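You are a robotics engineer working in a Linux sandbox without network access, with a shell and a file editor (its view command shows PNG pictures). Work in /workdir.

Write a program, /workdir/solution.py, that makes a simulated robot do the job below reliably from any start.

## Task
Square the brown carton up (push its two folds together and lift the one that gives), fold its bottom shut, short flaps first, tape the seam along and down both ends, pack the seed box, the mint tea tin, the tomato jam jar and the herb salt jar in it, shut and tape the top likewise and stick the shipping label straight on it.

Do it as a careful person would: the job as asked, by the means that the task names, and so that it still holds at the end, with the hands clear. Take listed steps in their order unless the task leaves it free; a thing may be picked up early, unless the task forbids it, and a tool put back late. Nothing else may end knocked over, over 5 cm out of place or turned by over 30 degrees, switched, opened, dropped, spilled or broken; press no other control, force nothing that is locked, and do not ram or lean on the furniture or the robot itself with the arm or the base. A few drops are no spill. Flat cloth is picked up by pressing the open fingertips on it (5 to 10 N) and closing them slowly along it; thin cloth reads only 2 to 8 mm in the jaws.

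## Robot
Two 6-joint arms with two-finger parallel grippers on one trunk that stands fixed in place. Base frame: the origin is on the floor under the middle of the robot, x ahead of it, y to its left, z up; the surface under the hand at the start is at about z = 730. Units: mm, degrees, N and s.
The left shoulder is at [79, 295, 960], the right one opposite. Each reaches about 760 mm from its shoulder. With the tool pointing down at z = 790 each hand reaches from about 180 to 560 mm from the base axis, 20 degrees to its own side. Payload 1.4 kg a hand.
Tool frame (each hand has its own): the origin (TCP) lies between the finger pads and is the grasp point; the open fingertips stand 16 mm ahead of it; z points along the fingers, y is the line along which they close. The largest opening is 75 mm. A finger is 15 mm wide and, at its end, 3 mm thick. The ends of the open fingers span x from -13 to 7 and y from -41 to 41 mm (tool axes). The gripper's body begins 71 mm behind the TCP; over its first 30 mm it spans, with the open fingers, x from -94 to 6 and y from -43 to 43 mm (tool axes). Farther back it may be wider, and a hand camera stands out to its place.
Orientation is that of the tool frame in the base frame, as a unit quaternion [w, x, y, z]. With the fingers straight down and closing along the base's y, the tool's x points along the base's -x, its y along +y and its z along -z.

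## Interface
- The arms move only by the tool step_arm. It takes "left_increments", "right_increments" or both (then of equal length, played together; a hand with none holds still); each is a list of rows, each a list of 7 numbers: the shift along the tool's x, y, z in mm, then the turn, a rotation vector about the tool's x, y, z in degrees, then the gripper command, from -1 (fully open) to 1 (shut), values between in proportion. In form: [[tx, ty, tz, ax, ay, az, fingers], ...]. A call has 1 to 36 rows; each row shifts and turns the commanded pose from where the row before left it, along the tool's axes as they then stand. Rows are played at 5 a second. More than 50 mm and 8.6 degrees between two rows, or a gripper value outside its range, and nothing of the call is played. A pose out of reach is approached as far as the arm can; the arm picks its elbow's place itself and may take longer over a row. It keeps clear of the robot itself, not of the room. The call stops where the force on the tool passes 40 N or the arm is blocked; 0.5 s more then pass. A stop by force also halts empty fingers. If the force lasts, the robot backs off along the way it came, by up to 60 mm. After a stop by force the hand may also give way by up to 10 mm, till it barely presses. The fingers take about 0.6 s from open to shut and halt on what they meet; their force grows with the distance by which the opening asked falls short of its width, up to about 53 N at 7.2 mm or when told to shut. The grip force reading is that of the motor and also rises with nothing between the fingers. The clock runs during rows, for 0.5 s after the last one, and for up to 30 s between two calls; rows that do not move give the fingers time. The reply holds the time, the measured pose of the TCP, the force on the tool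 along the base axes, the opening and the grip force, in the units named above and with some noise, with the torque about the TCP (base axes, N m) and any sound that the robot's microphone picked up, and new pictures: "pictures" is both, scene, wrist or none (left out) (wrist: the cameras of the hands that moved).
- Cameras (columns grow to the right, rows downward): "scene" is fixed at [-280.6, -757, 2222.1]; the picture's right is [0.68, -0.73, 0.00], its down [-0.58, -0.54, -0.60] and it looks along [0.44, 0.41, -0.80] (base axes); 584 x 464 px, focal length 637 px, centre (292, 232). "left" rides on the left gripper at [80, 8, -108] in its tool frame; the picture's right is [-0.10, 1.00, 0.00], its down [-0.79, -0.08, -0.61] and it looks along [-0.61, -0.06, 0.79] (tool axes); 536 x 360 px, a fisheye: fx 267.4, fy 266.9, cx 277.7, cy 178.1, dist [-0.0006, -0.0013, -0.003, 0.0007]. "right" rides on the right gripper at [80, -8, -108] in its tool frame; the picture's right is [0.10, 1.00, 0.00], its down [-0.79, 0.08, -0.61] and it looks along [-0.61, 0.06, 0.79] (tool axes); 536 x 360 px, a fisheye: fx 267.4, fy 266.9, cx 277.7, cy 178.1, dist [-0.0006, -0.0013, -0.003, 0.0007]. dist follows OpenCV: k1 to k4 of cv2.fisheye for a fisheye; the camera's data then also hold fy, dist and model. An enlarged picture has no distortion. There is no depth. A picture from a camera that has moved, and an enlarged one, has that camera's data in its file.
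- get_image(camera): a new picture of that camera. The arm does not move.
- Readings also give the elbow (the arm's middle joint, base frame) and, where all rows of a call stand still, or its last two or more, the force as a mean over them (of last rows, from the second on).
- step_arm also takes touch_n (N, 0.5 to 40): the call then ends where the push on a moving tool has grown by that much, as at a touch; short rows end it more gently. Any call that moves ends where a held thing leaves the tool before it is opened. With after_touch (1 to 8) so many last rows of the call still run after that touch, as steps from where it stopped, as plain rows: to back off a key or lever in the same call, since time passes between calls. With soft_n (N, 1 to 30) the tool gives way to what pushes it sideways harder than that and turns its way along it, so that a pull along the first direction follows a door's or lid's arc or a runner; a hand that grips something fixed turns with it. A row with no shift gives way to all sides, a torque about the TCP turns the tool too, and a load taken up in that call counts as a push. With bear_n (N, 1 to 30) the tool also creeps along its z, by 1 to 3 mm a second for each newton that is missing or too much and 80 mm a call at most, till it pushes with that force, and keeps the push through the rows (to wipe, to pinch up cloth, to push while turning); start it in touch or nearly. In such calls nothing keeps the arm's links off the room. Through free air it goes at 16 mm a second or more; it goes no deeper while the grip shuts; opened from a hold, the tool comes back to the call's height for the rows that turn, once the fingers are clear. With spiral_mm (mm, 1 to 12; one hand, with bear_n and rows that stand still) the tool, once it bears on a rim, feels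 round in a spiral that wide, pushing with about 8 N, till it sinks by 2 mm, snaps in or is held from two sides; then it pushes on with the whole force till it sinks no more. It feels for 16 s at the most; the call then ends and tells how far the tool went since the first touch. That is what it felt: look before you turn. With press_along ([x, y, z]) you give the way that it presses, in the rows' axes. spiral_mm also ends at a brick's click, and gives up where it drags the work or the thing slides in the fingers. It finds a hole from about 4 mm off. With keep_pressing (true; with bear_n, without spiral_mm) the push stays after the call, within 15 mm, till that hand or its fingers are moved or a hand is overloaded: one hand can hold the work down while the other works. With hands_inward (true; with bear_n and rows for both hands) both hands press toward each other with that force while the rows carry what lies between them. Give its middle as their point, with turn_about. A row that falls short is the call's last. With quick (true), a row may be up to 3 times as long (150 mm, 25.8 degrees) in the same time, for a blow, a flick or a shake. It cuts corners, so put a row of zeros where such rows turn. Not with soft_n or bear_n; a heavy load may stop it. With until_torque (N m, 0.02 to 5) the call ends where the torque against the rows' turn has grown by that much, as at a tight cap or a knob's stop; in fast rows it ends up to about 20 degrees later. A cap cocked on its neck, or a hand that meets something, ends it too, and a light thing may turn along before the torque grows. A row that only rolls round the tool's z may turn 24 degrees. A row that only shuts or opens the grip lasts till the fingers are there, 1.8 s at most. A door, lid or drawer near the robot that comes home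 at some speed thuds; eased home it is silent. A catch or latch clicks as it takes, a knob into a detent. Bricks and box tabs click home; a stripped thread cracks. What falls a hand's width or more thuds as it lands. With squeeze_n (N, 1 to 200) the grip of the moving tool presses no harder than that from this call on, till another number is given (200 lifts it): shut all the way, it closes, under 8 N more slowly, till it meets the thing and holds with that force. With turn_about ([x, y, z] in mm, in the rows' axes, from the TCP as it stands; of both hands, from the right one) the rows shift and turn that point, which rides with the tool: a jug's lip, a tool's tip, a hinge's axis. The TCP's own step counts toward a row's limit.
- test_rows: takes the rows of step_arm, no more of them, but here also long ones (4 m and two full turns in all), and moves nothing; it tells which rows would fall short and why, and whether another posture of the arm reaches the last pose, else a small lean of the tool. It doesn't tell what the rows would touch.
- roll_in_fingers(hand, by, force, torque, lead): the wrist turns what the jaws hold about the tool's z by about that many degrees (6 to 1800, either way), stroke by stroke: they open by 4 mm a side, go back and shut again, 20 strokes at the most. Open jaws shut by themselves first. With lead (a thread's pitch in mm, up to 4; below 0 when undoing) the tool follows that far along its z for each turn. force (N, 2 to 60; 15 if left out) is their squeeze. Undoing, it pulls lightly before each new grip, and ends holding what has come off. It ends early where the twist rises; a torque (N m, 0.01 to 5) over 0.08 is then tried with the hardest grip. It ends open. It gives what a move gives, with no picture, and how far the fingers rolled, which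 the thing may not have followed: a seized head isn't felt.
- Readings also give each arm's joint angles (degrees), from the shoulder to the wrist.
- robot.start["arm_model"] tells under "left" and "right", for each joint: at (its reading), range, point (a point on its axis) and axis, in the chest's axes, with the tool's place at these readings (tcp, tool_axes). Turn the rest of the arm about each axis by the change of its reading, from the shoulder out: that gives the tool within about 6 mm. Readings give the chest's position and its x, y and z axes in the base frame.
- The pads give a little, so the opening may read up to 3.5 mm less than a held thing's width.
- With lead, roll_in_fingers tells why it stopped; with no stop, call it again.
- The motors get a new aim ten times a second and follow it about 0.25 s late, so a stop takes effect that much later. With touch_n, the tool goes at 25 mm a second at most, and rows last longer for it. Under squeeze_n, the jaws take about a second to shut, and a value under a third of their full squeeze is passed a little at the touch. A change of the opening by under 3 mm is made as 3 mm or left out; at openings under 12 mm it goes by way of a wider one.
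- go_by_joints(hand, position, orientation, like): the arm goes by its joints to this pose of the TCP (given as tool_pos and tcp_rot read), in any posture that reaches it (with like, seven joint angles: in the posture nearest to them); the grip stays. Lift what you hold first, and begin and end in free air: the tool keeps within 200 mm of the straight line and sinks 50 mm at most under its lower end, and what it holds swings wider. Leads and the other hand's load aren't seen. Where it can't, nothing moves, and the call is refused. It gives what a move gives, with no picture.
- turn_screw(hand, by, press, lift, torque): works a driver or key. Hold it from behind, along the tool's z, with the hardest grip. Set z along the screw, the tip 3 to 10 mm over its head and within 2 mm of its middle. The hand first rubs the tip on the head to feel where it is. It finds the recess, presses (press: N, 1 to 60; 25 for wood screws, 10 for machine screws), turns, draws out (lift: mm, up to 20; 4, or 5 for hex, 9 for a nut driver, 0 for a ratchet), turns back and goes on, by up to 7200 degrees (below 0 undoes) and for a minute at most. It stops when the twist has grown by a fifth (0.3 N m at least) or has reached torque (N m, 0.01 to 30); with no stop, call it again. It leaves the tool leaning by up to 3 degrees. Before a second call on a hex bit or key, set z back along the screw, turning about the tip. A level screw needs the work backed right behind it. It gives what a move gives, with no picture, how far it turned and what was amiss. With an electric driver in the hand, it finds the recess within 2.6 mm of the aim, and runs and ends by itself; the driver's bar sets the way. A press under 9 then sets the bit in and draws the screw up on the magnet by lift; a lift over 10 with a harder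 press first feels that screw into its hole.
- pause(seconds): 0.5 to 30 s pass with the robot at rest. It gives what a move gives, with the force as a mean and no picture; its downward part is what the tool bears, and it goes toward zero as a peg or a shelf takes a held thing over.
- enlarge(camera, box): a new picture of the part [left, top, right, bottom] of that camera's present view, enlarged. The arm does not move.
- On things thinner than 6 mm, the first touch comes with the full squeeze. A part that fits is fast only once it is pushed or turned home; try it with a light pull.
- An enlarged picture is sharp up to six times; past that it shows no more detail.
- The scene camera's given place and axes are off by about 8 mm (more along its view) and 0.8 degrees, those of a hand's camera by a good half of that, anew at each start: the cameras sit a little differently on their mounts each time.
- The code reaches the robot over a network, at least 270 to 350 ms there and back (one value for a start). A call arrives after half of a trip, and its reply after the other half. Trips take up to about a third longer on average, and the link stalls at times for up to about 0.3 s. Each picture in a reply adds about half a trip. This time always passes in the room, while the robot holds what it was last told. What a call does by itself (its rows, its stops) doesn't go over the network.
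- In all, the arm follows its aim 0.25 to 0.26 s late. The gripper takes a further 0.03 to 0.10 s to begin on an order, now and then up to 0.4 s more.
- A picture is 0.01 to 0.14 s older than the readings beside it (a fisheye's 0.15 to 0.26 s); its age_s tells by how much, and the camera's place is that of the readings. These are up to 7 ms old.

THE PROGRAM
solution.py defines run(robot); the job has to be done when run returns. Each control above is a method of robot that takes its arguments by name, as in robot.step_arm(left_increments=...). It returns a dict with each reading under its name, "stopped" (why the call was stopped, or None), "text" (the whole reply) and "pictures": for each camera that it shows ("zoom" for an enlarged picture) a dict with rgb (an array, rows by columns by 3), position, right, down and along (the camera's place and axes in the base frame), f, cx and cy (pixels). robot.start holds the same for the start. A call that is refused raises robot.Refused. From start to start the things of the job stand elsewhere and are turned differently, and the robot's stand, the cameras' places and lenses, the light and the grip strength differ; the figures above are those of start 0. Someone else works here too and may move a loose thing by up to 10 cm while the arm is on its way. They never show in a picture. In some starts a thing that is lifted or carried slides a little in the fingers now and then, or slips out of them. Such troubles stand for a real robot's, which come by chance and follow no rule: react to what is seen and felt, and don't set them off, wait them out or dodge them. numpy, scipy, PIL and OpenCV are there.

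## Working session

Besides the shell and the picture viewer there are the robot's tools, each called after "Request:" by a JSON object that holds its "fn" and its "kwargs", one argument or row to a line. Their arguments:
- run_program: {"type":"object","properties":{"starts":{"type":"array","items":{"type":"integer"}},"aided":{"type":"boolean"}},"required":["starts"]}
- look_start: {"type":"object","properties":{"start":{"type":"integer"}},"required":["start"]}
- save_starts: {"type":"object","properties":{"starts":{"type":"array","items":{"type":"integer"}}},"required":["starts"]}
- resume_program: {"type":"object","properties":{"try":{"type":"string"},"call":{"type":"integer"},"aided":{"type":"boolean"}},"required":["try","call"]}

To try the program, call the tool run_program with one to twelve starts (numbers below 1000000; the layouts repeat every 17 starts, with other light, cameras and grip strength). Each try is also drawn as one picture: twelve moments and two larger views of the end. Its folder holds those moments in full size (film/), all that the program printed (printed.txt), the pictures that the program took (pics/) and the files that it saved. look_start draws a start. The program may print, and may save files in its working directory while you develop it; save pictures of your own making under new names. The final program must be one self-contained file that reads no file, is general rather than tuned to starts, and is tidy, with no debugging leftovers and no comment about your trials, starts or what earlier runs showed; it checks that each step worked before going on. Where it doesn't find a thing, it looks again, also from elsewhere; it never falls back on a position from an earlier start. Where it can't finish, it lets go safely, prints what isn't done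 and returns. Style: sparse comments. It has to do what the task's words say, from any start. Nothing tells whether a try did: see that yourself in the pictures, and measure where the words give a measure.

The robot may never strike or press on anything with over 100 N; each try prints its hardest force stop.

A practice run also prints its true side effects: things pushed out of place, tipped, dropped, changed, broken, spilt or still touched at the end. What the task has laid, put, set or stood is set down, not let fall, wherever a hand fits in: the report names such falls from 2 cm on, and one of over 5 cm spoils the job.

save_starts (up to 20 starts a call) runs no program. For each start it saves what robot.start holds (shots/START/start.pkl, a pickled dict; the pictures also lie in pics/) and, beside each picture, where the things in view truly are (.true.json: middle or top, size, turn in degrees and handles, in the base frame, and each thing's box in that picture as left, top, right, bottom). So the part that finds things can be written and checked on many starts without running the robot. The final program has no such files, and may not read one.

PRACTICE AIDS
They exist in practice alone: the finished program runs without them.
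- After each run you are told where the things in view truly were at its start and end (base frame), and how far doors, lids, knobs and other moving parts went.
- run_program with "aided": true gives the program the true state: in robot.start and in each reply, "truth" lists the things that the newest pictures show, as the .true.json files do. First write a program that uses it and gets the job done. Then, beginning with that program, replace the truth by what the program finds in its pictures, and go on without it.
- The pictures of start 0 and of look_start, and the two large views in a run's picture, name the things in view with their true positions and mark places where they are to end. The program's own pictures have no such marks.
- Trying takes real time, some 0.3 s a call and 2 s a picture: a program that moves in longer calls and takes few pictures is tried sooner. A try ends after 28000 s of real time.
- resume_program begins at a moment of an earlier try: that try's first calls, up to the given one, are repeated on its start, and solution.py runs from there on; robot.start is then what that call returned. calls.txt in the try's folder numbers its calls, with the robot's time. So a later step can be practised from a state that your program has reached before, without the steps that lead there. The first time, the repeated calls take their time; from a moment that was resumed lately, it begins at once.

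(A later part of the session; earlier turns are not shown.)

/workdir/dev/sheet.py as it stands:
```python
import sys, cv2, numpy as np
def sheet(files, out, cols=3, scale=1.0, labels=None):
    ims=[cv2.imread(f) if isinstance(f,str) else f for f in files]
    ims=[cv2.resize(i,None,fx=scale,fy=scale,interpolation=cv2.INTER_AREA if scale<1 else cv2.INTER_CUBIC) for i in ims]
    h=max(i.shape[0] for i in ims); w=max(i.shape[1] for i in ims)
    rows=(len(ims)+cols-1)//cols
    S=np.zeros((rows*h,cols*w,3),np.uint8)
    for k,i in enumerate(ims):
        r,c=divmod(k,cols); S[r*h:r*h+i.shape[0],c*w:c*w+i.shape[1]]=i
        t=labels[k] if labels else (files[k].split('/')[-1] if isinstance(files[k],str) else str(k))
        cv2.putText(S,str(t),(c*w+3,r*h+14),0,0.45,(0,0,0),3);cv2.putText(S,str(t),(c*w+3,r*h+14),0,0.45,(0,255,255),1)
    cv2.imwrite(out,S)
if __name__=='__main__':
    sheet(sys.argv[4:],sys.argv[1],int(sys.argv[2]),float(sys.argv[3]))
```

```bash
cd /workdir; cat src/c_vision.py src/d_shapes.py
```

```text
# ---------------------------------------------------------------- pictures

# Hue (degrees), saturation and brightness, once the table is made white.
COLOURS = {
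    'plain': ((-180, 180), (0, 0.24), (0.33, 9)),
    'card': ((14, 44), (0.27, 1), (0.1, 9)),
    'yellow': ((36, 70), (0.3, 1), (0.2, 9)),
    'gold': ((32, 70), (0.25, 1), (0.12, 9)),
    'red': ((-25, 14), (0.4, 1), (0.1, 9)),
    'green': ((58, 150), (0.25, 1), (0.1, 9)),
    'blue': ((-170, -110), (0.3, 1), (0.08, 9)),
    'tape': ((14, 42), (0.6, 1), (0.15, 9)),
    'dark': ((-180, 180), (0, 0.6), (0, 0.48)),
    'white': ((-180, 180), (0, 0.24), (0.62, 9)),
}


class View:
    """One picture with its camera; a hand's camera follows the calibration of its arm."""

    def __init__(self, picture, arm=None, robot_balls=(), correction=pose()):
        self.T = correction @ pose(picture['position'], axes(np.asarray(picture['along']), np.asarray(picture['right'])))
        self.f, self.centre = vec(picture['f'], picture.get('fy', picture['f'])), vec(picture['cx'], picture['cy']) - 0.5
        self.lens = np.r_[picture['dist'][::-1], 1] if picture.get('model') == 'fisheye' else None
        self.arm, self.rgb, self.maps = arm, np.asarray(picture['rgb'], np.float32), {}
        if arm:
            self.q = arm.solve(self.T @ inv(arm.mount))[0]
            self.sag = arm.sag(self.q)
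            self.follow()
        self.seen = self.unhidden(robot_balls)
        self.balance()

    def follow(self):
        self.T = self.arm.true(self.q, self.sag) @ self.arm.camera

    def project(self, points):
        q = apply(inv(self.T), points)
        if self.lens is None:
            return q[..., :2] / np.maximum(q[..., 2:], 1e-3) * self.f + self.centre
        r = np.maximum(np.linalg.norm(q[..., :2], axis=-1, keepdims=True), 1e-9)
        angle = np.minimum(np.arctan2(r, q[..., 2:]), 1.6)
        return q[..., :2] / r * angle * np.polyval(self.lens, angle ** 2) * self.f + self.centre

    def on_level(self, pixels, z):
        m = (pixels - self.centre) / self.f
        r = angle = np.maximum(np.linalg.norm(m, axis=-1, keepdims=True), 1e-9)
        if self.lens is None:
            angle = np.arctan(r)
        else:
            for _ in range(3):
                angle = r / np.polyval(self.lens, angle ** 2)
        ray = np.concatenate([m / r * np.sin(angle), np.cos(angle)], -1) @ self.T[:3, :3].T
        return self.T[:3, 3] + ray * (z - self.T[2, 3]) / np.minimum(ray[..., 2:], -1e-3)

    def unhidden(self, balls):
        height, width = self.rgb.shape[:2]
        seen = np.ones((height, width), np.float32)
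        if self.lens is not None:
            v, u = np.mgrid[:height, :width]
            seen[(np.hypot(u - self.centre[0], v - self.centre[1]) > self.f[0] * 0.98)] = 0
        for ball in balls:
            away = np.linalg.norm(ball[:3] - self.T[:3, 3])
            if away > 2 * ball[3] and (ball[:3] - self.T[:3, 3]) @ self.T[:3, 2] > 0.1 * away:
                radius = self.f[0] * np.arcsin(ball[3] / away) * 1.15 + 3
                cv2.circle(seen, self.project(ball[:3]).astype(int).tolist(), int(radius), 0, -1)
        if self.lens is None:
            for part in BODY:
                corners = part.corners()
                corners[:, 2] = corners[:, 2].clip(800, self.T[2, 3] - 300)
                cv2.fillConvexPoly(seen, cv2.convexHull(self.project(corners).clip(-2e4, 2e4).astype(np.int32)), 0)
        return seen

    def balance(self):
        v, u = np.mgrid[:self.rgb.shape[0]:4, :self.rgb.shape[1]:4]
        spot, colour = self.on_level(np.stack([u, v], -1), TABLE), self.rgb[::4, ::4]
        table = (abs(spot[..., 0] - 550) < 350) & (abs(spot[..., 1] + 150) < 550) & (self.seen[::4, ::4] > 0)
        colour = colour[table] if table.sum() > 200 else colour.reshape(-1, 3)
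        least = colour.min(1)
        white = np.median(colour[least >= 0.85 * np.percentile(least, 97)], 0)
        self.image = cv2.GaussianBlur(self.rgb, (0, 0), 0.6) / np.maximum(white, 1)
        self.hsv = cv2.cvtColor(self.image.astype(np.float32), cv2.COLOR_RGB2HSV)
        self.hsv[..., 0] = wrap(self.hsv[..., 0])

    def map(self, colour):
        """1 where the picture has one of the named colours."""
        if colour not in self.maps:
            found = [cv2.inRange(self.hsv, *map(tuple, np.transpose(COLOURS[c]).astype(float))) for c in colour.split()]
            self.maps[colour] = (np.max(found, 0) > 0) * self.seen
        return self.maps[colour]

    @staticmethod
    def sample(image, pixels):
        flat = pixels.reshape(-1, 2).astype(np.float32)
        padded = np.resize(flat, (len(flat) // 1000 + 1, 1000, 2))
        values = cv2.remap(image, padded, None, cv2.INTER_LINEAR).reshape(-1, *image.shape[2:])
        return values[:len(flat)].reshape(*pixels.shape[:-1], *image.shape[2:])

    def sees(self, points, image=None):
        near = self.arm is None or np.linalg.norm(points - self.T[:3, 3], axis=-1) < 620
        return self.sample(self.seen if image is None else image, self.project(points)) * near

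    def shows(self, colour, points):
        return self.sees(points, self.map(colour)), self.sees(points)


def share(views, colour, points):
    """For each point, the share of the views that see it in which it has the colour; nan if none does."""
    hits, seen = np.sum([v.shows(colour, points) for v in views], 0)
    return np.where(seen > 0.5, hits / np.maximum(seen, 0.5), np.nan)


def contour(parts, view, step):
    """Points on the outline of the parts as the view sees it: part index, point in that part, outward direction."""
    eye, found = view.T[:3, 3], []
    for index, part in enumerate(parts):
        normals, offsets = part.planes
        facing, n = normals @ eye > offsets, len(part.outline)
        low, high = (np.c_[part.outline, np.full(n, z)] for z in (part.z0, part.z1))
        local_eye, middle = apply(inv(part.T), eye), (low + high).mean(0) / 2
        for i in range(n):
            j = (i + 1) % n
            for a, b, neighbour in ((low[i], low[j], n), (high[i], high[j], n + 1), (low[j], high[j], j)):
                length = np.linalg.norm(b - a)
                if facing[i] != facing[neighbour] and length > 4:
                    out = unit(np.cross(b - a, a - local_eye))
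                    out = part.T[:3, :3] @ out * np.sign(out @ (a - middle))
                    count = int(length / step) + 1
                    found += [(index, *(a + (b - a) * (k + 0.5) / count), *out) for k in range(count)]
    found = np.array(found).reshape(-1, 7)
    index, local, out = found[:, 0].astype(int), found[:, 1:4], found[:, 4:]
    points = points_on(parts, index, local)
    beside = points + out * np.linalg.norm(points - eye, axis=1, keepdims=True) * 3 / view.f[0]
    keep = view.sees(beside) * view.sees(2 * points - beside) > 0.9
    for part, ray in itertools.product(parts, (beside - eye, points + 0.2 * out - eye)):
        keep &= ~part.blocks(eye, eye + 4 * ray)
    return index[keep], local[keep], out[keep]


def points_on(parts, index, local):
    T = np.array([p.T for p in parts])[index]
    return np.einsum('nij,nj->ni', T[:, :3, :3], local) + T[:, :3, 3]


class Edges:
    """Where a view shows the outline of the parts, sought up to so many mm to either side."""

    def __init__(self, parts, view, reach, step, around='plain'):
        self.view = view
        index, local, out = contour(parts, view, step)
        points = points_on(parts, index, local)
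        pixels = view.project(points)
        along = view.project(points + np.cross(out, unit(points - view.T[:3, 3]))) - pixels
        normal = unit(along[:, ::-1] * (-1, 1))
        scale = ((view.project(points + out) - pixels) * normal).sum(1)
        normal, scale = normal * np.sign(scale)[:, None], abs(scale)
        limit = np.maximum(reach * scale, 3)
        s = np.arange(-int(limit.max(initial=3)) - 4, int(limit.max(initial=3)) + 4.1, 0.5)
        line = pixels[:, None] + s[:, None] * normal[:, None]
        inside, colours = np.zeros(line.shape[:2]), np.array([parts[i].colour for i in index])
        for colour in set(colours):
            inside[colours == colour] = view.sample(view.map(colour), line[colours == colour])
        outside = view.sample(view.map(around), line)
        window = lambda a, shifts: sum(a[:, 8 + k:len(s) - 8 + k] for k in shifts) / len(shifts)
        score = window(inside, range(-6, -1)) * window(outside, range(2, 7)) * (abs(s[8:-8]) <= limit[:, None])
        good = score.max(1, initial=0) > 0.6
        at = s[8:-8][(np.where(score > 0.6, score - 0.3 * abs(s[8:-8]) / limit[:, None], -9)).argmax(1)]
        for _ in range(2):
            across = view.sample(view.image, pixels[:, None] + (at[:, None] + np.arange(-3.5, 3.6, 0.5))[..., None] * normal[:, None])
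            inner, outer = across[:, :3].mean(1, keepdims=True), across[:, -3:].mean(1, keepdims=True)
            mix = ((across[:, 3:-3] - outer) * (inner - outer)).sum(2) / np.maximum(((inner - outer) ** 2).sum(2), 1e-4)
            at = at + mix.clip(0, 1).sum(1) * 0.5 - 2.25
        beyond = len(s) // 2 + 5
        self.tried = (good | (inside[:, beyond] + outside[:, beyond] > 0.5)).sum()
        self.index, self.local, self.normal, self.scale = index[good], local[good], normal[good], scale[good]
        self.pixels = (pixels + at[:, None] * normal)[good]

    def errors(self, parts):
        return ((self.view.project(points_on(parts, self.index, self.local)) - self.pixels) * self.normal).sum(1)


Fit = namedtuple('Fit', 'values quality points doubt')


def fit(shape, guess, views, slack, reach=(25, 12, 5), step=10, around='plain', start=None):
    """Lay the outline of shape(values) on the views; quality is the share of it that they confirm."""
    guess, slack = np.array(guess, float), np.array(slack, float)
    values = guess if start is None else np.array(start, float)
    for r in reach:
        edges = [Edges(shape(values), v, r, step, around) for v in views]

        def misfit(v):
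            parts = shape(v)
            return np.concatenate([e.errors(parts) / np.hypot(1, e.scale) for e in edges] + [(v - guess) / slack])

        result = least_squares(misfit, values, loss='cauchy', f_scale=max(r / 4, 1), max_nfev=10, x_scale=slack)
        values = result.x
    close = sum((abs(e.errors(shape(values))) < 1 + 2.5 * e.scale).sum() for e in edges)
    doubt = np.sqrt(np.diag(np.linalg.inv(result.jac.T @ result.jac / 9 + np.diag(slack ** -2))))
    return Fit(values, close / max(sum(e.tried for e in edges), 1), close, doubt)


def filled(parts, views, spots, yaw):
    """How well the views show each part's colour inside it, with the parts set at the spots."""
    shares = []
    for p in parts:
        middle = p.outline.mean(0)
        inner = [middle + k * (c - middle) for c in p.outline[::max(len(p.outline) // 4, 1)] for k in (0.45, 0.8)]
        inner = apply(pose(R=rot(Z, yaw)) @ p.T, np.c_[inner, np.resize(np.linspace(p.z0, p.z1, 5)[1:4], len(inner))])
        shares.append(np.nan_to_num(share(views, p.colour, spots[:, None] + inner), nan=0.3).mean(1))
    return np.mean(np.sqrt(shares), 0) ** 2


def likely_places(parts, views, spots, yaws, count=3, apart=25):
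    """Where (x, y, yaw) on the table the views show the parts' colours inside them and bare table around."""
    hull = cv2.convexHull(corners_of(parts)[:, :2].astype(np.float32))[:, 0]
    ring = [a + t * (b - a) for a, b in zip(hull, np.roll(hull, -1, 0)) for t in np.arange(0, 1, 40 / np.linalg.norm(b - a))]
    ring = np.c_[ring + unit(ring - hull.mean(0)) * 14, np.zeros(len(ring))][::max(len(ring) // 16, 1)]
    found, places = [], []
    for yaw in yaws:
        score = filled(parts, views, spots, yaw)
        top = np.argsort(-score)[:max(len(spots) // 5, 40)]
        bare = np.nan_to_num(share(views, 'plain', spots[top, None] + ring @ rot(Z, yaw).T), nan=0.4).mean(1)
        found += [(s, *spot[:2], yaw) for s, spot in zip(score[top] * (1 + bare), spots[top])]
    for _, *place in sorted(found, reverse=True):
        if all(np.linalg.norm(np.subtract(place, p)) > apart for p in places):
            places.append(vec(*place))
            if len(places) == count:
                break
    return places


# ---------------------------------------------------------------- calibration

PEAKS = np.array([(5.5, -39, 15.2), (5.5, 39, 15.2)])


def fingertips(views):
    """Where a hand's pictures show the peaks of its open fingers."""
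    found = [[], []]
    for view, k in itertools.product(views, (0, 1)):
        u, v = view.project(apply(view.T @ inv(view.arm.mount), PEAKS[k])).astype(int)
        patch = cv2.resize(view.rgb[v - 26:v + 44, u - 26:u + 27], None, fx=4, fy=4, interpolation=cv2.INTER_CUBIC).max(2)
        dark = patch < (np.percentile(patch, 6) + np.percentile(patch[:40], 50)) / 2
        blobs = cv2.connectedComponents(dark.astype(np.uint8))[1]
        rows, columns = np.nonzero(blobs == np.bincount(blobs[-1], dark[-1]).argmax())
        if rows.min() > 8:
            found[k].append((vec(columns[rows < rows.min() + 8].mean(), rows.min()) + 0.5) / 4 - 26.5 + (u, v))
    return np.array([np.median(f, 0) if f else (np.nan, np.nan) for f in found])


def calibrate(arms, views, shape, guess):
    """Find the errors of both arms, and the place of a thing of known shape, from the hands' views of it."""
    spread = np.tile(np.repeat((4, 0.5, 1.2, 2.2, 5, 0.35), 3), 2)
    own = [[v for v in views if v.arm is arm] for arm in arms]
    peaks = [fingertips(v) for v in own]

    def use(values):
        for k, arm in enumerate(arms):
            arm.set_errors(values[18 * k:18 * k + 18])
        for view in views:
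            view.follow()
        return shape(values[36:])

    def misfit(values):
        parts = use(values)
        tips = [v.project(apply(v.T @ inv(v.arm.camera), PEAKS)) - p for (v, *_), p in zip(own, peaks)]
        return np.r_[np.concatenate([e.errors(parts) for e in edges]) * 0.4, np.nan_to_num(tips).ravel() * 0.6, values[:36] / spread / 2]

    values = np.r_[np.zeros(36), guess]
    for reach in (45, 25, 12, 6, 4, 3):
        parts = use(values)
        edges = [Edges(parts, view, reach, 10) for view in views]
        values = least_squares(misfit, values, loss='soft_l1', f_scale=max(reach / 25, 0.25), max_nfev=8, x_scale='jac').x
    parts = use(values)
    close = sum((abs(e.errors(parts)) < 2).sum() for e in edges)
    return Fit(values[36:], close / max(sum(e.tried for e in edges), 1), close, None)


# ---------------------------------------------------------------- the things

CARD, FLAP = 3.5, 80.0
WIDE, LONG, HIGH = 80.0, 115.0, 50.5  # half of the carton's inner sizes
OPEN, SHUT = (0, 0, 0, 0), (90, 90, 90, 90)


def carton(square=90, upper=OPEN, lower=OPEN):
    """The carton about its middle, open along z. Its flaps (front, left, back, right) are folded in by the angles."""
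    across, parts = WIDE * vec(sin(square), -cos(square), 0), []
    sides = ((-across, 180), (LONG * Y, square), (across, 0), (-LONG * Y, 180 + square))
    for k, (middle, facing) in enumerate(sides):
        S, half, height = pose(middle, rot(Z, facing)), (LONG, WIDE)[k % 2], HIGH - CARD * (k % 2)
        parts.append(block((0, CARD), (-half, half), (-height, height), 'card', S))
        for s, angle in ((1, upper[k]), (-1, lower[k])):
            parts.append(block((0, CARD), (3 - half, half - 3), (0, s * FLAP), 'card', S @ pose(s * height * Z, rot(Y, -s * angle))))
    return parts


def lying(square):
    """The carton on its front wall, about the middle of that wall, with its bottom towards the robot."""
    return placed(carton(square), pose((0, -WIDE * cos(square), CARD + WIDE * sin(square)), rot(Y, -90)))


def at(parts):
    """The shape of parts that stand on the table at (x, y, yaw)."""
    return lambda v: placed(parts, frame(*v[:3]))


def jar(radius, height, colour):
    return [cylinder(radius - 1, (0, height - 12), colour), cylinder(radius, (height - 12, height), 'gold')]


def resting(parts, R):
    """The parts turned by R and set on the table about their middle."""
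    corners = corners_of(parts) @ R.T
    low, high = corners.min(0), corners.max(0)
    return placed(parts, pose(-vec(*(low + high)[:2] / 2, low[2]), R))


FLAT = lying(2)
SEED, TIN, JAM, SALT = 'seed box', 'mint tea tin', 'tomato jam jar', 'herb salt jar'
ITEMS = {
    SEED: [block((-24, 24), (-37.5, 37.5), (0, 30), 'yellow')],
    SALT: jar(23, 58, 'green'),
    JAM: jar(26, 62, 'red'),
    TIN: [block((-26, 26), (-26, 26), (0, 52), 'blue'), block((-27, 27), (-27, 27), (52, 64), 'blue')],
}
UPRIGHT = np.eye(3)
FALLEN = {SEED: [rot(Y, 90), rot(X, 90)], TIN: [rot(X, 90)], SALT: [rot(X, 90), rot(X, 180)], JAM: [rot(X, 90), rot(X, 180)]}

# The tape gun on its side, x from the handle to the roller.
GUN = [block((-153, -34), (-28, -6), (11, 45), 'red'), cylinder(53, (5, 53), 'tape', (35, 9)), cylinder(12, (4, 54), 'dark', (141.5, -49))]
ROLLER = vec(141.5, -49, 29)

# The label on its feeder, x pointing away from the edge that stands free.
LABEL = [block((-57, 57), (-38, 38), (74.7, 75), 'white')]
FEEDER = [block((-26, 83), (-58, 58), (0, 74), 'dark')]
```

```bash
cd /workdir; cat src/e_look.py src/f_poses.py; cat dev/build.sh dev/wrap.py dev/off.py
```

```text
# ---------------------------------------------------------------- looking

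# A thing's shape as it rests, its place (x, y, yaw) and how sure that is.
Seen = namedtuple('Seen', 'parts place score')
NOTHING = Seen(None, None, 0)


def around(place, radius, step=12):
    offsets = np.arange(-radius, radius + 1, step)
    return grid(place[0] + offsets, place[1] + offsets)


def facing(views, parts):
    return [v for v in views if v.sees(corners_of(parts)).any()]


def examine(parts, place, views, slack=(20, 20, 25)):
    """Fit a loose thing near the place."""
    views = facing(views, at(parts)(place))
    if not views:
        return NOTHING
    found = fit(at(parts), place, views, slack, (18, 8, 4), 6)
    colours = filled(parts, views, vec(*found.values[:2], TABLE)[None], found.values[2])[0]
    return Seen(parts, found.values, np.sqrt(found.quality * colours) * min(found.points / 25, 1))


def find_label(views, spots):
    best = NOTHING
    top = [block((-20, 55), (-36, 36), (74, 75), 'white')] + [block(*sides, (74, 75), 'dark') for sides in (((-20, 80), (42, 54)), ((-20, 80), (-54, -42)), ((62, 80), (-50, 50)))]
    for place in likely_places(top, views, spots, range(-90, 91, 15), 5, 15):
        found = fit(at(LABEL), place, facing(views, at(LABEL)(place)) or views, (15, 15, 12), (18, 8, 3), 6, 'dark')
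        best = max(best, Seen(LABEL + FEEDER, found.values, found.quality * min(found.points / 40, 1)), key=lambda s: s.score)
    return best


class Looking(Motion):
    def __init__(self, robot):
        super().__init__(robot)
        self.dice, self.known, self.blank = np.random.default_rng(0), {}, {}
        self.correction, self.edge = pose(), 130
        pictures = robot.start['pictures']
        for h, arm in self.arms.items():
            arm.mount = arm.camera = inv(arm.read) @ View(pictures[h]).T
            self.blank[h] = View(pictures[h], arm, arm.balls_now())
        self.scene = View(pictures['scene'])

    def view(self, camera, picture=None):
        picture = picture or self.robot.get_image(camera=camera)['pictures'][camera]
        return View(picture, self.arms.get(camera), np.vstack([arm.balls_now() for arm in self.arms.values()]), self.correction if camera == 'scene' else pose())

    def overview(self, points):
        """The scene camera's view of the points, enlarged."""
        size = vec(*self.scene.rgb.shape[1::-1])
        pixels = self.scene.project(points).clip(0, size)
        half = size * np.clip((np.ptp(pixels, axis=0) / size).max() / 2 + 0.05, 0.12, 0.5)
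        middle = ((pixels.min(0) + pixels.max(0)) / 2).clip(half, size - half)
        if half[0] > 0.42 * size[0]:
            return self.view('scene')
        return self.view('scene', self.robot.enlarge(camera='scene', box=np.r_[middle - half, middle + half].astype(int).tolist())['pictures']['zoom'])

    def glance(self, points, hands=SIDE):
        """Pictures of the points from where the cameras are now."""
        views = [self.overview(points)]
        for h in hands:
            blank = self.blank[h]
            blank.T = self.arms[h].now() @ self.arms[h].camera
            if blank.sees(points).mean() > 0.2:
                views.append(self.view(h))
        return views

    def park(self, *hands, clear_of=None):
        """Take the hands back, if possible out of the scene camera's sight of the given points."""
        for h in hands:
            arm = self.arms[h]
            here = arm.solve(arm.cmd)[0]

            def cost(q):
                if clear_of is None:
                    return abs(q[0] + 12)
                balls, rays = arm.balls(q), unit(clear_of - self.scene.T[:3, 3])
                miss = np.linalg.norm(np.cross(balls[:, None, :3] - self.scene.T[:3, 3], rays), axis=2) - balls[:, 3:]
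                return (miss.min(0) < 15).mean() + abs(q[0] + 12) / 700

            q = min((vec(turn, -12, 100, 75, 90, 0) for turn in (-12, -35, -60, -85, -110)), key=cost)
            if abs(here - q).max() > 3:
                self.travel(h, arm.true(q), hold=2 * (clear_of is not None))

    def viewpoints(self, hand, points, distance):
        """Free postures from which the hand's camera sees some of the points, and which it sees."""
        arm, blank, middle = self.arms[hand], self.blank[hand], points.mean(0)
        parts, other = self.obstacles(), self.arms[OTHER[hand]].balls_now()
        bearing = np.degrees(np.arctan2(*(middle - arm.base[:3, 3])[1::-1]))
        found = []
        for _ in range(1500):
            turn, tilt, roll, u, v, away = self.dice.uniform((-75, -15, -115, -0.5, -0.5, distance[0]), (75, 65, 115, 0.5, 0.1, distance[1]))
            T = pose(R=pointing(bearing + turn, tilt, roll))
            ray = (T @ arm.mount)[:3, :3] @ unit((u, v, 1))
            T = shifted(T, middle - ray * away - (T @ arm.mount)[:3, 3])
            q, margin = arm.joints_for(T)
            if ray[2] < -0.5 and margin > 6 and self.room(hand, q, parts, other) > 35:
                blank.T = T @ arm.mount
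                sees = blank.sees(points) > 0.9
                for part in parts:
                    sees &= (part.distance(points) < 0) | ~part.blocks(blank.T[:3, 3], points)
                found.append((q, sees))
                if len(found) == 120:
                    break
        return found

    def look(self, hand, points, count=1, distance=(240, 380), variety=0.15):
        """Pictures of the points from several sides."""
        arm, options = self.arms[hand], self.viewpoints(hand, points, distance)
        here, chosen, wanted = arm.solve(arm.cmd)[0], [], np.ones(len(points))

        def worth(option):
            q, sees = option
            new = min([np.linalg.norm(q - c) for c in chosen], default=0)
            return (sees * wanted).sum() / wanted.sum() + variety * new / 100 - 0.1 * np.linalg.norm(q - here) / 100 * (not chosen)

        for _ in range(min(count, len(options))):
            q, sees = max(options, key=worth)
            options = [o for o in options if o[0] is not q]
            chosen.append(q)
            wanted *= np.where(sees, 0.6, 1)
        views = []
        while chosen:
            here = chosen.pop(int(np.argmin([abs(q - here).max() for q in chosen])))
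            self.travel(hand, arm.true(here), hold=2)
            views.append(self.view(hand))
        return views

    def note(self, name, seen):
        self.known[name], self.things[name] = seen, at(seen.parts)(seen.place)
        return frame(*seen.place)

    def vacant(self, spots, name, room=10):
        """Those of the spots that lie on the table and are not taken by another thing."""
        free = spots[:, 0] > self.edge
        for part in self.obstacles(name, 'beyond'):
            free &= part.distance(spots + 8 * Z) > room
        return spots[free]

    def search(self, name, views, spots, fallen=False):
        spots = self.vacant(spots, name)
        if name == 'label':
            return find_label(views, spots)
        if name == 'gun':
            shapes = [(GUN, range(0, 360, 15))]
        else:
            shapes = [(ITEMS[name], {SEED: range(0, 180, 20), TIN: range(0, 90, 22)}.get(name, [0]))]
            shapes += [(resting(ITEMS[name], R), range(0, 360, 20)) for R in FALLEN[name] if fallen]
        found = [examine(parts, place, views) for parts, yaws in shapes for place in likely_places(parts, views, spots, yaws, 4)]
        return max(found, key=lambda seen: seen.score, default=NOTHING)

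    def whole_table(self):
        return grid(np.arange(self.edge + 15, self.edge + 480, 14), np.arange(-760, 480, 14))

    def seek(self, name, views=(), fallen=False):
        """Find a thing anywhere on the table, with more pictures if need be."""
        views, strips = list(views), [('left', 330), ('left', 60), ('right', -200), ('right', -520)]
        expected = self.known[name].place[1] if name in self.known else -520 if name == 'gun' else 200
        strips = sorted(strips, key=lambda s: abs(s[1] - expected))
        best = self.search(name, views, self.whole_table(), fallen) if views else NOTHING
        for hand, y in strips:
            if best.score > 0.42:
                break
            self.park(OTHER[hand])
            views += self.look(hand, grid(self.edge + np.arange(40, 440, 60), y + np.arange(-150, 151, 60)), 2, (280, 420))
            best = self.search(name, views, self.whole_table(), fallen)
        if best.score < 0.3:
            raise Trouble(f'the {name} is nowhere to be seen')
        return self.note(name, best)

    def survey(self):
        """Find the flat carton, calibrate the arms and the scene camera on it and find what stands around it."""
        first = [self.view(c, p) for c, p in self.robot.start['pictures'].items()]
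        spots = grid(range(200, 620, 15), range(-360, 100, 15))
        for _ in range(3):
            guess = likely_places(FLAT, first, spots, range(-48, 49, 8))[0]
            self.things = {'all': [block((130, 1200), (-900, 900), (TABLE, 825)), block((guess[0] + 230, 1200), (-900, 200), (TABLE, 1100))]}
            rim = apply(frame(*guess), [p for p in grid(np.linspace(-130, 130, 5), np.linspace(-275, 115, 7), [15]) if max(abs(p[0]) / 130, abs(p[1] + 80) / 195) == 1])
            views = []
            for hand, ys, count in (('right', -np.arange(300, 560, 50), 1), ('left', np.arange(130, 500, 50), 2)):
                self.park(OTHER[hand], clear_of=rim)
                views += self.look(hand, rim, 6, (250, 400), 0.5)
                views += self.look(hand, grid(guess[0] + np.arange(-150, 220, 50), guess[1] + ys), count, (280, 420))
            self.park('left', clear_of=rim)
            first = [self.view('scene')]
            flat = calibrate([self.left, self.right], views, at(FLAT), likely_places(FLAT, views, spots, range(-48, 49, 8))[0])
            if flat.quality > 0.55:
                return self.take_stock(flat.values, views, first[0])
        raise Trouble('the flat carton is nowhere to be seen')

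    def take_stock(self, place, views, scene):
        self.things = {}
        C = self.note('carton', Seen(FLAT, place, 1))
        xs = np.arange(100, 450, 5)
        strip = grid(xs, range(-500, 300, 20))
        bare = np.where(np.min([p.distance(strip) for p in self.things['carton']], 0) > 25, share(views, 'plain', strip), np.nan)
        bare = np.ma.masked_invalid(bare.reshape(len(xs), -1)).mean(1).filled(0)
        self.edge = max(xs[np.cumsum(0.45 - bare).argmax()] + 3, 130)
        self.things['beyond'] = [block((self.edge + 460, 1500), (-700, 0), (TABLE, 1050)), block((self.edge + 540, 1500), (-1000, 1000), (TABLE, 1500))]
        for name in ('gun', 'label', *ITEMS):
            self.seek(name, views)
        parts = [p for name in ('carton', 'gun', *ITEMS) for p in self.things[name]]
        moved = lambda v: C @ pose(v[:3], spin(v[3:])) @ inv(C)
        error = fit(lambda v: placed(parts, moved(v)), np.zeros(6), [scene], (15, 15, 12, 0.8, 0.8, 2), (45, 20, 10, 5), 6)
        self.correction = inv(moved(error.values))
        self.scene.T = self.correction @ self.scene.T
        return error


# ---------------------------------------------------------------- how the hands meet the carton

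# What one hand has to reach in a step: aims(frame, option) for one of the options.
Reach = namedtuple('Reach', 'hand aims options opening', defaults=((0,), 0))


def tip_on_flat(C, hand, force=0, drag=(0, 0), up=0, tilt=20):
    s = SIDE[hand]
    spot = apply(C, (0, -80 + 135 * s, (9, 12)[s < 0] + up))
    bearing = np.degrees(np.arctan2(spot[1] - 300 * s, spot[0] - 60))
    return touch(pose(), spot, pointing(bearing, tilt), vec(7, 0, 16), (*drag, -force))


def tip_at_fold(C, hand, y, z, tilt, force=(0, 0), lean=10):
    s = SIDE[hand]
    return touch(C, (0, y, z), rot(X, -s * tilt) @ rot(Y, -lean) @ DOWN, vec(4, -3 * s, 16), (0, *force))


def tips_at_folds(C, left_up, right_up, force, left_tilt, right_tilt):
    """Both tips on the folds, with the walls that meet on the table raised by the angles."""
    left = vec(-121 + 2 * LONG * cos(left_up), 2 * LONG * sin(left_up))
    right = vec(-121 - 2 * WIDE * cos(right_up), 2 * WIDE * sin(right_up))
    push = unit(right - left) * force
    under = (3 + left_up / 5) * min(left_up / 12, 1) - 1
    return (tip_at_fold(C, 'left', left[0] - 2, left[1] - under, left_tilt, push),
            tip_at_fold(C, 'right', right[0] - 3 * sin(right_up), right[1] - 3 - 7 * sin(right_up), right_tilt, -push))


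OPENING = ((12, 0, 14, 33, 8), (10, 10, 12, 30, 12), (5, 22, 10, 22, 20), (0, 32, 8, 15, 25), (0, 45, 6, 15, 25), (0, 60, 4, 18, 25))
OVERFOLD = ((0, 73, 5, 25, 15), (12, 72, 6, 32, 15), (25, 70, 6, 38, 15), (30, 80, 6, 42, 12), (33, 90, 6, 45, 10), (35, 98, 5, 50, 10), (36, 105, 5, 52, 10))
UNFOLD = ((33, 90, 4, 48, 10), (25, 85, 4, 42, 10), (15, 85, 3, 42, 10), (6, 85, 2, 40, 10), (0, 82, 0, 36, 10), (0, 65, 0, 36, 10))

# Standing the tube up: its angle, the share of the way, the hand's roll and the lift.
RAISING = ((0, 0, 28, 0), (10, 0, 28, 0), (20, 0.02, 28, 0), (30, 0.07, 30, 8), (40, 0.25, 45, 15), (50, 0.51, 60, 18),
           (60, 0.78, 72, 22), (70, 1, 80, 25), (72, 1, 80, 6))
LOWERING = ((80, 1, 80, 3), (90, 1, 80, 3))


def raising_grip(start, end, angle, way, roll, up, slant=60, back=0):
    """The left hand on the upper bottom flap; start and end are the frames of the lying and the standing tube."""
    foot = blend(start @ pose((HIGH + FLAP, 0, 0)), end @ pose((-61, 0, 0)), way)
    hinge = rot(Y, angle) @ (-2 * HIGH - FLAP, 25, 2 * WIDE + 1.5 * CARD) + up * Z
    along = vec(cos(slant), -sin(slant), 0)
    return foot @ pose(hinge, rot(Y, roll)) @ pose(-66 * X - back * along, axes(along, np.cross(Z, along)))


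def side_grip(C, hand, x, z, turn, out=0, force=0):
    """A fingertip's corner on an end wall, which may swing about it."""
    s = SIDE[hand]
    R = rot(Y, turn) @ rot(X, -s * (45 if s > 0 else 32)) @ rot(Y, -25) @ DOWN
    return touch(C, (x, s * (LONG + CARD + out), z), R, vec(7, -3 * s, 16), (0, -s * force, 0))


TURNS = {'left': (0, -12, 12, -24), 'right': (-8, -20, 4, -32)}


# The following frames lie on the carton's axis, at the height of the long flaps' creases.

def short_push(C, hand, angle, lean, force=0, off=0):
    s, radius = SIDE[hand], np.interp(angle, (90, 120), (62, 54))
    normal = vec(0, s * cos(angle), sin(angle))
    R = rot(X, -s * np.interp(angle, (0, 80, 115), (45, 42, 34) if s > 0 else (36, 36, 30))) @ rot(Y, -lean) @ DOWN
    spot = vec(0, s * (LONG - radius * sin(angle)), radius * cos(angle) - CARD) + (CARD + 1.5 + off) * normal
    return touch(C, spot, R, vec(7, 0, 16), -force * normal)


def back_pinch(C, angle, tilt, back=0):
    R = rot(Y, -angle) @ pointing(-90, tilt)
    return touch(C, vec(WIDE, 80, 0) + rot(Y, -angle) @ (CARD / 2, 0, 47) - back * R[:, 2], R, vec(7, 0, 16))


def iron(C, z):
    """The right hand's tip on one short flap and its heel on the other."""
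    return touch(C, (-24, 0, z), pointing(88, 39, 180), vec(-52, 0, -22))


def back_press(C, z, force=(0, 0, 0)):
    return touch(C, (28, -15, z), pointing(88, 29, 180), vec(-8, 0, 16), force)


def front_hook(C, angle, up=0, force=(0, 0, 0), y=48):
    return touch(C, vec(-WIDE, y, up) + rot(Y, angle) @ (-CARD, 0, 58), pointing(-90, 58), vec(7, -22, 16), force)


def bridge(C, z, tilt, force=0):
    """The left hand's open fingers on both long flaps."""
    return touch(C, (0, 70, CARD + z), pointing(-90, tilt), vec(7, 0, 16), (0, 0, -force))


def corner_pin(C, z, bearing, force=0):
    return touch(C, (64, 70, CARD + z), pointing(bearing, 52, -90), TIP, (0, 0, -force))


GUN_GRIP = pose((-48, -17, 27), rot(Z, 180) @ DOWN)


def roller_at(C, y, z, slope, force=(0, 0), grip=GUN_GRIP):
    """The gun in the plane of the seam, its roller's middle at y and z over the top; at slope 90 it points down."""
    G = C @ pose((0, y, CARD + z), rot(X, slope - 90) @ axes(-X, -Z)) @ pose(-ROLLER)
    return Aim(G @ grip, C[:3, :3] @ (0, *force), apply(inv(grip), ROLLER))


def label_pinch(F, tilt, x=0, z=0):
    """F is the label's frame, on its face."""
    return F @ pose((x - 54, 0, z + 2), pointing(0, tilt, 90))


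def label_seat(C, side):
    return C @ pose((40 * side, 0, CARD), rot(Z, -90))


SQUARING = [
    Reach('left', lambda C, _: [tip_at_fold(C, 'left', 124, 2, 15), tip_at_fold(C, 'left', 102, 45, 33, (-30, -3))] + [tips_at_folds(C, *k)[0] for k in (OVERFOLD[0], OVERFOLD[-1], UNFOLD[-1])]),
    Reach('right', lambda C, _: [tip_at_fold(C, 'right', -283, 0, 8), tip_at_fold(C, 'right', -283, 0, 8, (20, -12))] + [tips_at_folds(C, *k)[1] for k in (OPENING[3], OVERFOLD[-1])]),
]
SLANTS = (60, 68, 52, 76)
TAKING_UP = Reach('left', lambda C, slant: [raising_grip(C, C, *RAISING[k], slant, back) for k, back in ((0, 70), (0, 0), (3, 0))], SLANTS, 75)
PUTTING_DOWN = Reach('left', lambda C, slant: [raising_grip(C, C, *k, slant) for k in (RAISING[-2], LOWERING[-1])], SLANTS, 45)
SHORT_FLAPS = {h: Reach(h, lambda C, lean, h=h: [short_push(C, h, a, lean, 5 * (a > 0)) for a in (-20, 30, 80, 115)], (25, 18, 32)) for h in SIDE}
PINCHING = Reach('left', lambda C, tilt: [back_pinch(C, a, tilt, b) for a, b in ((-4, 50), (0, 0), (45, 0), (74, 0), (74, 45))], (75, 82, 68, 88), 10)
IRONING = Reach('right', lambda C, _: [iron(C, 100), iron(C, -8), back_press(C, 70), back_press(C, CARD, (-3, 0, -24))])
HOOKING = Reach('left', lambda C, _: [front_hook(C, -10, 45), front_hook(C, 20, 0, (6, 0, -3)), front_hook(C, 90, 0, (0, 0, -20))], (0,), 44)
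FLAPS = [PINCHING, IRONING, HOOKING, *SHORT_FLAPS.values()]
BRIDGING = Reach('left', lambda C, tilt: [bridge(C, 70, tilt), bridge(C, 0, tilt, 21)], (32, 40, 48, 24), 60)
PINNING = Reach('left', lambda C, bearing: [corner_pin(C, 40, bearing), corner_pin(C, 2, bearing, 14)], (-140, -130, -150))
ROLLING = Reach('right', lambda C, _: [roller_at(C, *k) for k in ((-170, -40, 120), (-130, -55, 120, (6, 0)), (-100, 12, 85, (0, -9)), (135, 12, 38, (3, -5)), (130, -58, 38, (-5, -3)), (165, -30, 54))], (0,), 22)
TAPING = [ROLLING, PINNING, BRIDGING]


def holding(hand, x, z):
    return Reach(hand, lambda C, turn: [side_grip(C, hand, x, z + 10, turn, 35), side_grip(C, hand, x, z, turn, 0, 11)], TURNS[hand])


# build.sh [extra.py]: development build; 'final' builds the clean program
cd /workdir
if [ "$1" = final ]; then cat src/*.py > solution.py; else cat src/*.py dev/wrap.py $1 > solution.py; fi
python3 -m pyflakes solution.py 2>/dev/null | grep -v "redefinition\|imported but" ; python3 -c "import ast;ast.parse(open('solution.py').read())"

# ---- development wrapper
import pickle, time, sys, copy, traceback
np.set_printoptions(precision=1, suppress=True, linewidth=170)
class Log:
    def __init__(s, robot):
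        s.r, s.start, s.Refused, s.L, s.truth = robot, robot.start, robot.Refused, [], {}
        s.note(robot.start)
    def note(s, r):
        for t in r.get('truth', []): s.truth[t['name']] = {**t, 'n': len(s.L)}
    def __getattr__(s, n):
        def f(**k):
            r = getattr(s.r, n)(**k); s.L.append((n, k, r)); s.note(r); return r
        return f
import glob
exec(''.join(open(f).read() for f in sorted(glob.glob('/workdir/src/*.py'))))
import pickle,sys,time; sys.path.insert(0,'/workdir/dev')
from sheet import sheet
np.set_printoptions(precision=1,suppress=True,linewidth=170)
class R_: pass
def load(run):
    r=R_(); r.start,L=pickle.load(open(f'/workdir/runs/{run}/log.pkl','rb')); j=Looking(r); V=[]; T={t['name']:t for t in r.start.get('truth',[])}
    for n,k,rep in L:
        T.update({t['name']:t for t in rep.get('truth',[])})
        if n=='step_arm':
            j.take(rep)
            for h in SIDE:
                if h+'_increments' in k: j.arms[h].opening=(1-k[h+'_increments'][-1][6])*37.5
        elif n=='get_image':
            V.append(j.view(k['camera'],rep['pictures'][k['camera']])); V[-1].truth={t['name']:t for t in rep.get('truth',[])}
    return j,V,T
def draw(v,shapes,around='plain',scale=1):
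    im=np.ascontiguousarray((v.image*210).clip(0,255).astype(np.uint8)[...,::-1]); im=cv2.resize(im,None,fx=scale,fy=scale,interpolation=cv2.INTER_CUBIC)
    for parts in shapes:
        i,l,o=contour(parts,v,5)
        for p in v.project(points_on(parts,i,l)): cv2.circle(im,((p+.5)*scale).astype(int).tolist(),0,(0,0,255),1)
        for p in Edges(parts,v,5,10,around).pixels: cv2.circle(im,((p+.5)*scale).astype(int).tolist(),1,(0,255,0),-1)
    return im
def cal(s):
    j,V,T=load(f'060_start{s}'); e,g=pickle.load(open(f'/tmp/cal{s}.pkl','rb'))
    for h,a in j.arms.items(): a.set_errors(e[h])
    for v in V: v.follow()
    c=T['brown carton']; G=frame(*g)@inv(frame(*c['centre'][:2],c['yaw']+90))
    return j,V,T,g,G
def crop(v,p,r,size=220,shapes=(),around='plain'):
    u=v.project(vec(*p)); d=np.linalg.norm(v.T[:3,3]-p); k=size/2/(r*v.f[0]/d)
    im=(v.image*210).clip(0,255).astype(np.uint8)[...,::-1]
    im=cv2.warpAffine(im,np.array([[k,0,size/2-k*u[0]],[0,k,size/2-k*u[1]]]),(size,size),flags=cv2.INTER_CUBIC)
    for parts in shapes:
        i,l,o=contour(parts,v,3)
        for q in v.project(points_on(parts,i,l)): cv2.circle(im,((q-u)*k+size/2).astype(int).tolist(),0,(255,0,255),1)
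        for q in Edges(parts,v,4,6,around).pixels: cv2.circle(im,((q-u)*k+size/2).astype(int).tolist(),1,(0,255,0),-1)
    return im
def best_views(V,p,n):
    return sorted([v for v in V if v.shows('plain',vec(*p)[None])[1][0]>0.9],key=lambda v:np.linalg.norm(v.T[:3,3]-p))[:n]
```

```bash
cd /workdir; cat dev/exp.py | head -230; wc -l dev/exp.py dev/bot0.py
```

```text
import pickle
np.set_printoptions(precision=1,suppress=True,linewidth=150)
DOWN=aim(-Z,-X)
def truth(b,cam='scene',tag='',zoom=None):
    r=b.robot.get_image(camera=cam) if zoom is None else b.robot.enlarge(camera=cam,box=zoom)
    T={t['name'].replace('brown carton','c').replace(' flap','').replace(' ','_'):t for t in r['truth']}
    b.T=getattr(b,'T',{}); b.T.update(T)
    s=''
    for n,t in T.items():
        if n=='c' or 'gun' in n or 'label' in n and 'ship' in n and getattr(b,'lab',0): s+=f" {n}:{t['centre']},y{t['yaw']},t{t['tilt']}"
        elif 'now' in t: s+=f" {n[2]}{n.split('_')[2][0]}={t['now']:.0f}"
    print(tag,s)
    return r
class Log:
    def __init__(s,robot): s.r=robot; s.start=robot.start; s.Refused=robot.Refused; s.L=[]; s.b=None
    def __getattr__(s,n):
        def f(**k):
            r=getattr(s.r,n)(**k); s.L.append((n,{**{h:T.copy() for h,T in s.b.cmd.items()},'grip':dict(s.b.grip)},r)); return r
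        return f
def run(robot):
    g=Log(robot); b=g.b=Bot(g)
    if robot.start['clock']>0:
        e=min((l for l in pickle.load(open(f'/workdir/runs/{FROM}/log.pkl','rb'))[1] if 'clock' in l[2]),key=lambda l:abs(l[2]['clock']-robot.start['clock']))
        b.cmd={h:e[1][h] for h in SIDE}; b.grip=e[1].get('grip',b.grip); print('resumed',e[2]['clock'],robot.start['clock'])
    try: main(b)
    finally: pickle.dump((robot.start,g.L),open('log.pkl','wb'))
CAL={'right':([-0.18,1.44,-1.44,1.17,0.18,1.07],[8.88,6.78,-7.73],[0.15,-0.74,2.37],[7,4.3,-6.1]),'left':([0.7,0.72,-0.06,-1.73,1.27,0.66],[4.19,0.9,-3.98],[-0.52,-0.35,-1.87],[4.3,2.5,0.4])}
KP=vec(250,400,250,20,15,9)
def handerr(h): return pose(CAL[h][1],from_rotvec(CAL[h][2]))@pose(-vec(*CAL[h][3]))
def real(h,T): return chain(h,solve_arm(h,T)[0]+CAL[h][0])[0]@handerr(h)
def want(h,T,F=None,at=None):
    q=solve_arm(h,T@inv(handerr(h)))[0]-CAL[h][0]
    if F is not None:
        F=vec(*F); M=np.zeros(3) if at is None else np.cross(T[:3,:3]@at,F)/1000
        q=q+np.degrees(jacobian(h,q).T@np.r_[F,M]/KP)
    return chain(h,q)[0]
def tipat(p,R,tip): return pose(vec(*p)-R@tip,R)
def st(b,tag='',**tips):
    print(tag,b.last['clock'],*[f"{h[0]} {apply(real(h,b.at(h)),t)} F{vec(*b.last.get(h+'_mean force',b.last[h+'_force']))} w{b.last[h+'_width']}" for h,t in tips.items()])
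def cframe(b):
    c=b.T['c']; return pose((*c['centre'][:2],730),rot(Z,c['yaw']+90))
def look(b,tag='',cam='scene'):
    r=b.robot.get_image(camera=cam); T={t['name'].replace('brown carton','c').replace(' flap','').replace(' ','_'):t for t in r['truth']}; b.T={**getattr(b,'T',{}),**T}
    s=''
    for n in ('c_left_wall','c_right_wall'):
        if n in T:
            t=T[n]; b.w=t['now']; s+=f" {n[2]}w={t['now']:.0f} {vec(*t['centre']).astype(int)} ax{np.round(t['axis'],2).tolist()}"; break
    for n,t in sorted(T.items()):
        if 'now' in t and 'wall' not in n and abs(t['now'])>1.5: s+=f" {n[2]}{n.split('_')[2][0]}={t['now']:.0f}"
    print(tag,s); return r
def sh(b,tag,**tips): print(tag,*[f"{h[0]}{apply(real(h,b.at(h)),t).round().astype(int)}F{vec(*b.last.get(h+'_mean force',b.last[h+'_force'])).round().astype(int)}" for h,t in tips.items()],end='')
def tr(b,tag='',cam='scene',box=None):
    r=b.robot.get_image(camera=cam) if box is None else b.robot.enlarge(camera=cam,box=box)
    for t in r['truth']:
        if 'gun' in t['name'] or t['name']=='brown carton': print(' ',t['name'][:3],vec(*t['centre']).astype(int),int(t['yaw']),t['tilt'],end='')
        elif 'tape' in t['name']: print(t,end='')
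    print()
    return r
def extra(b):
    for l in b.last['text'].split('\n'):
        if not l.startswith(('left','right','chest','clock')): print(' TXT',l[:150],end='')

def box(b,tag='',cam='scene',zoom=None):
    r=b.robot.get_image(camera=cam) if zoom is None else b.robot.enlarge(camera=cam,box=zoom)
    T={t['name'].replace('brown carton','c').replace(' flap','').replace(' ','_'):t for t in r['truth']}; b.T={**getattr(b,'T',{}),**T}
    s=''
    for n,sg in (('c_back_wall',0),('c_right_wall',0),('c_left_wall',0)):
        if n in T: t=T[n]; s+=f" {n[2]}w={t['now']:.0f} {vec(*t['centre']).astype(int)} ax{np.round(t['axis'],2).tolist()}"; break
    if 'c' in T: s+=f" c{vec(*T['c']['centre']).astype(int)}y{T['c']['yaw']:.0f}"
    for n,t in sorted(T.items()):
        if 'now' in t and 'wall' not in n and abs(t['now'])>1.5: s+=f" {n[2]}{n.split('_')[2][0]}={t['now']:.0f}"
    print(tag,s); return r
def frame(b,z):
    c=b.T['c']; R=rot(Z,c['yaw']+90)
    m=(vec(*c['centre'])+b.T['c_back_wall']['centre'])/2
    return pose((m[0],m[1],z),R)
def tool(az,t,roll=0):
    z=rot(Z,az)@vec(np.sin(np.radians(t)),0,-np.cos(np.radians(t)))
    return aim(z,rot(Z,az)@vec(-np.cos(np.radians(t)),0,-np.sin(np.radians(t))))@rot(Z,roll)
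def short_pose(C,h,a,r=62,up=0):
    s=SIDE[h]; A=np.radians(a); t=np.interp(a,[0,60,90,135,160],[44,44,42,36,30]); r=np.interp(a,[90,135],[r,r-12])
    n=vec(0,s*np.cos(A),np.sin(A))
    R=rot(n,4 if s>0 else np.interp(a,[0,60],[12,4]))@rot(X,-s*t)@aim(-Z,s*Y)
    tip=min((vec(-8,0,16),vec(7,0,16)),key=lambda v:(R@v)@n)
    p=vec(0,s*115,up-3.5)+r*vec(0,-s*np.sin(A),np.cos(A))+3.5*n
    return want(h,tipat(apply(C,p),C[:3,:3]@R,tip))
ROL=vec(141.5,-49,0); GR=pose((-48,-17,-2),rot(Z,180)@DOWN); RG=np.array([[0,0,-1.],[0,-1,0],[-1,0,0]]).T
def gun_at(C,y,z,phi,x=0): return C@pose((x,y,z),rot(X,phi-90)@RG)@pose(-ROL)
def want2(h,T,loads):
    q=solve_arm(h,T@inv(handerr(h)))[0]-CAL[h][0]; W=np.zeros(6)
    for F,at in loads: W+=np.r_[F,np.cross(T[:3,:3]@at,F)/1000]
    return chain(h,q+np.degrees(jacobian(h,q).T@W/KP))[0]
def gun_cmd(G,F=(0,0,0)): return want2('right',G@GR,[(vec(*F),apply(inv(GR),ROL)),(vec(0,0,4.5),apply(inv(GR),vec(10,0,0)))])
def hand_pts(w):
    P=[(x,s*y,z) for s in(1,-1) for x,y,z in((7,w/2+8,-10),(-29,w/2+8,-10),(7,w/2+23,-50),(-50,w/2+16,-35),(-95,w/2+23,-57),(6,43,-65),(-94,43,-65),(-94,43,-88),(98,19,-109),(98,19,-131))]
    return np.array(P+[(-44+32*np.cos(a),32*np.sin(a),-190) for a in np.arange(8)*np.pi/4],float)
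def seg(a,b,r,n=None):
    n=n or int(np.linalg.norm(np.subtract(b,a))/25)+2
    return np.c_[np.linspace(a,b,n),np.full(n,r)]
HAND=np.vstack([seg((0,0,10),(-5,0,-20),9),seg((-15,0,-40),(-75,0,-62),26),seg((-10,22,-76),(-75,22,-76),22),seg((-10,-22,-76),(-75,-22,-76),22),seg((-44,0,-95),(-44,0,-166),32),seg((-20,0,-135),(87,0,-120),8),[[87,0,-120,17]]])
GUN=np.vstack([seg((-145,-17,0),(-20,-17,0),18),[[35,9,0,58]],seg((70,-35,0),(135,-42,0),30)])
def balls(T,B): return np.c_[apply(T,B[:,:3]),B[:,3]]
def arm_balls(h,T):
    q,m=solve_arm(h,T); J=chain(h,q)[1]; P=[p for p,a in J]
    d=P[3]-P[2]; u=rot(J[2][1],13.76)@unit(d)
    return np.vstack([seg(P[1],P[2],40),seg(P[2],P[3]-u*215,45),seg(P[3]-u*215,P[3],38),seg(P[3],P[4],40),seg(P[4]-J[4][1]*30,P[4]+J[4][1]*30,34),balls(T,HAND)]),m
def clear(A,B): return (np.linalg.norm(A[:,None,:3]-B[None,:,:3],axis=2)-A[:,None,3]-B[None,:,3]).min()
  108 dev/exp.py
  109 dev/bot0.py
  217 total
```

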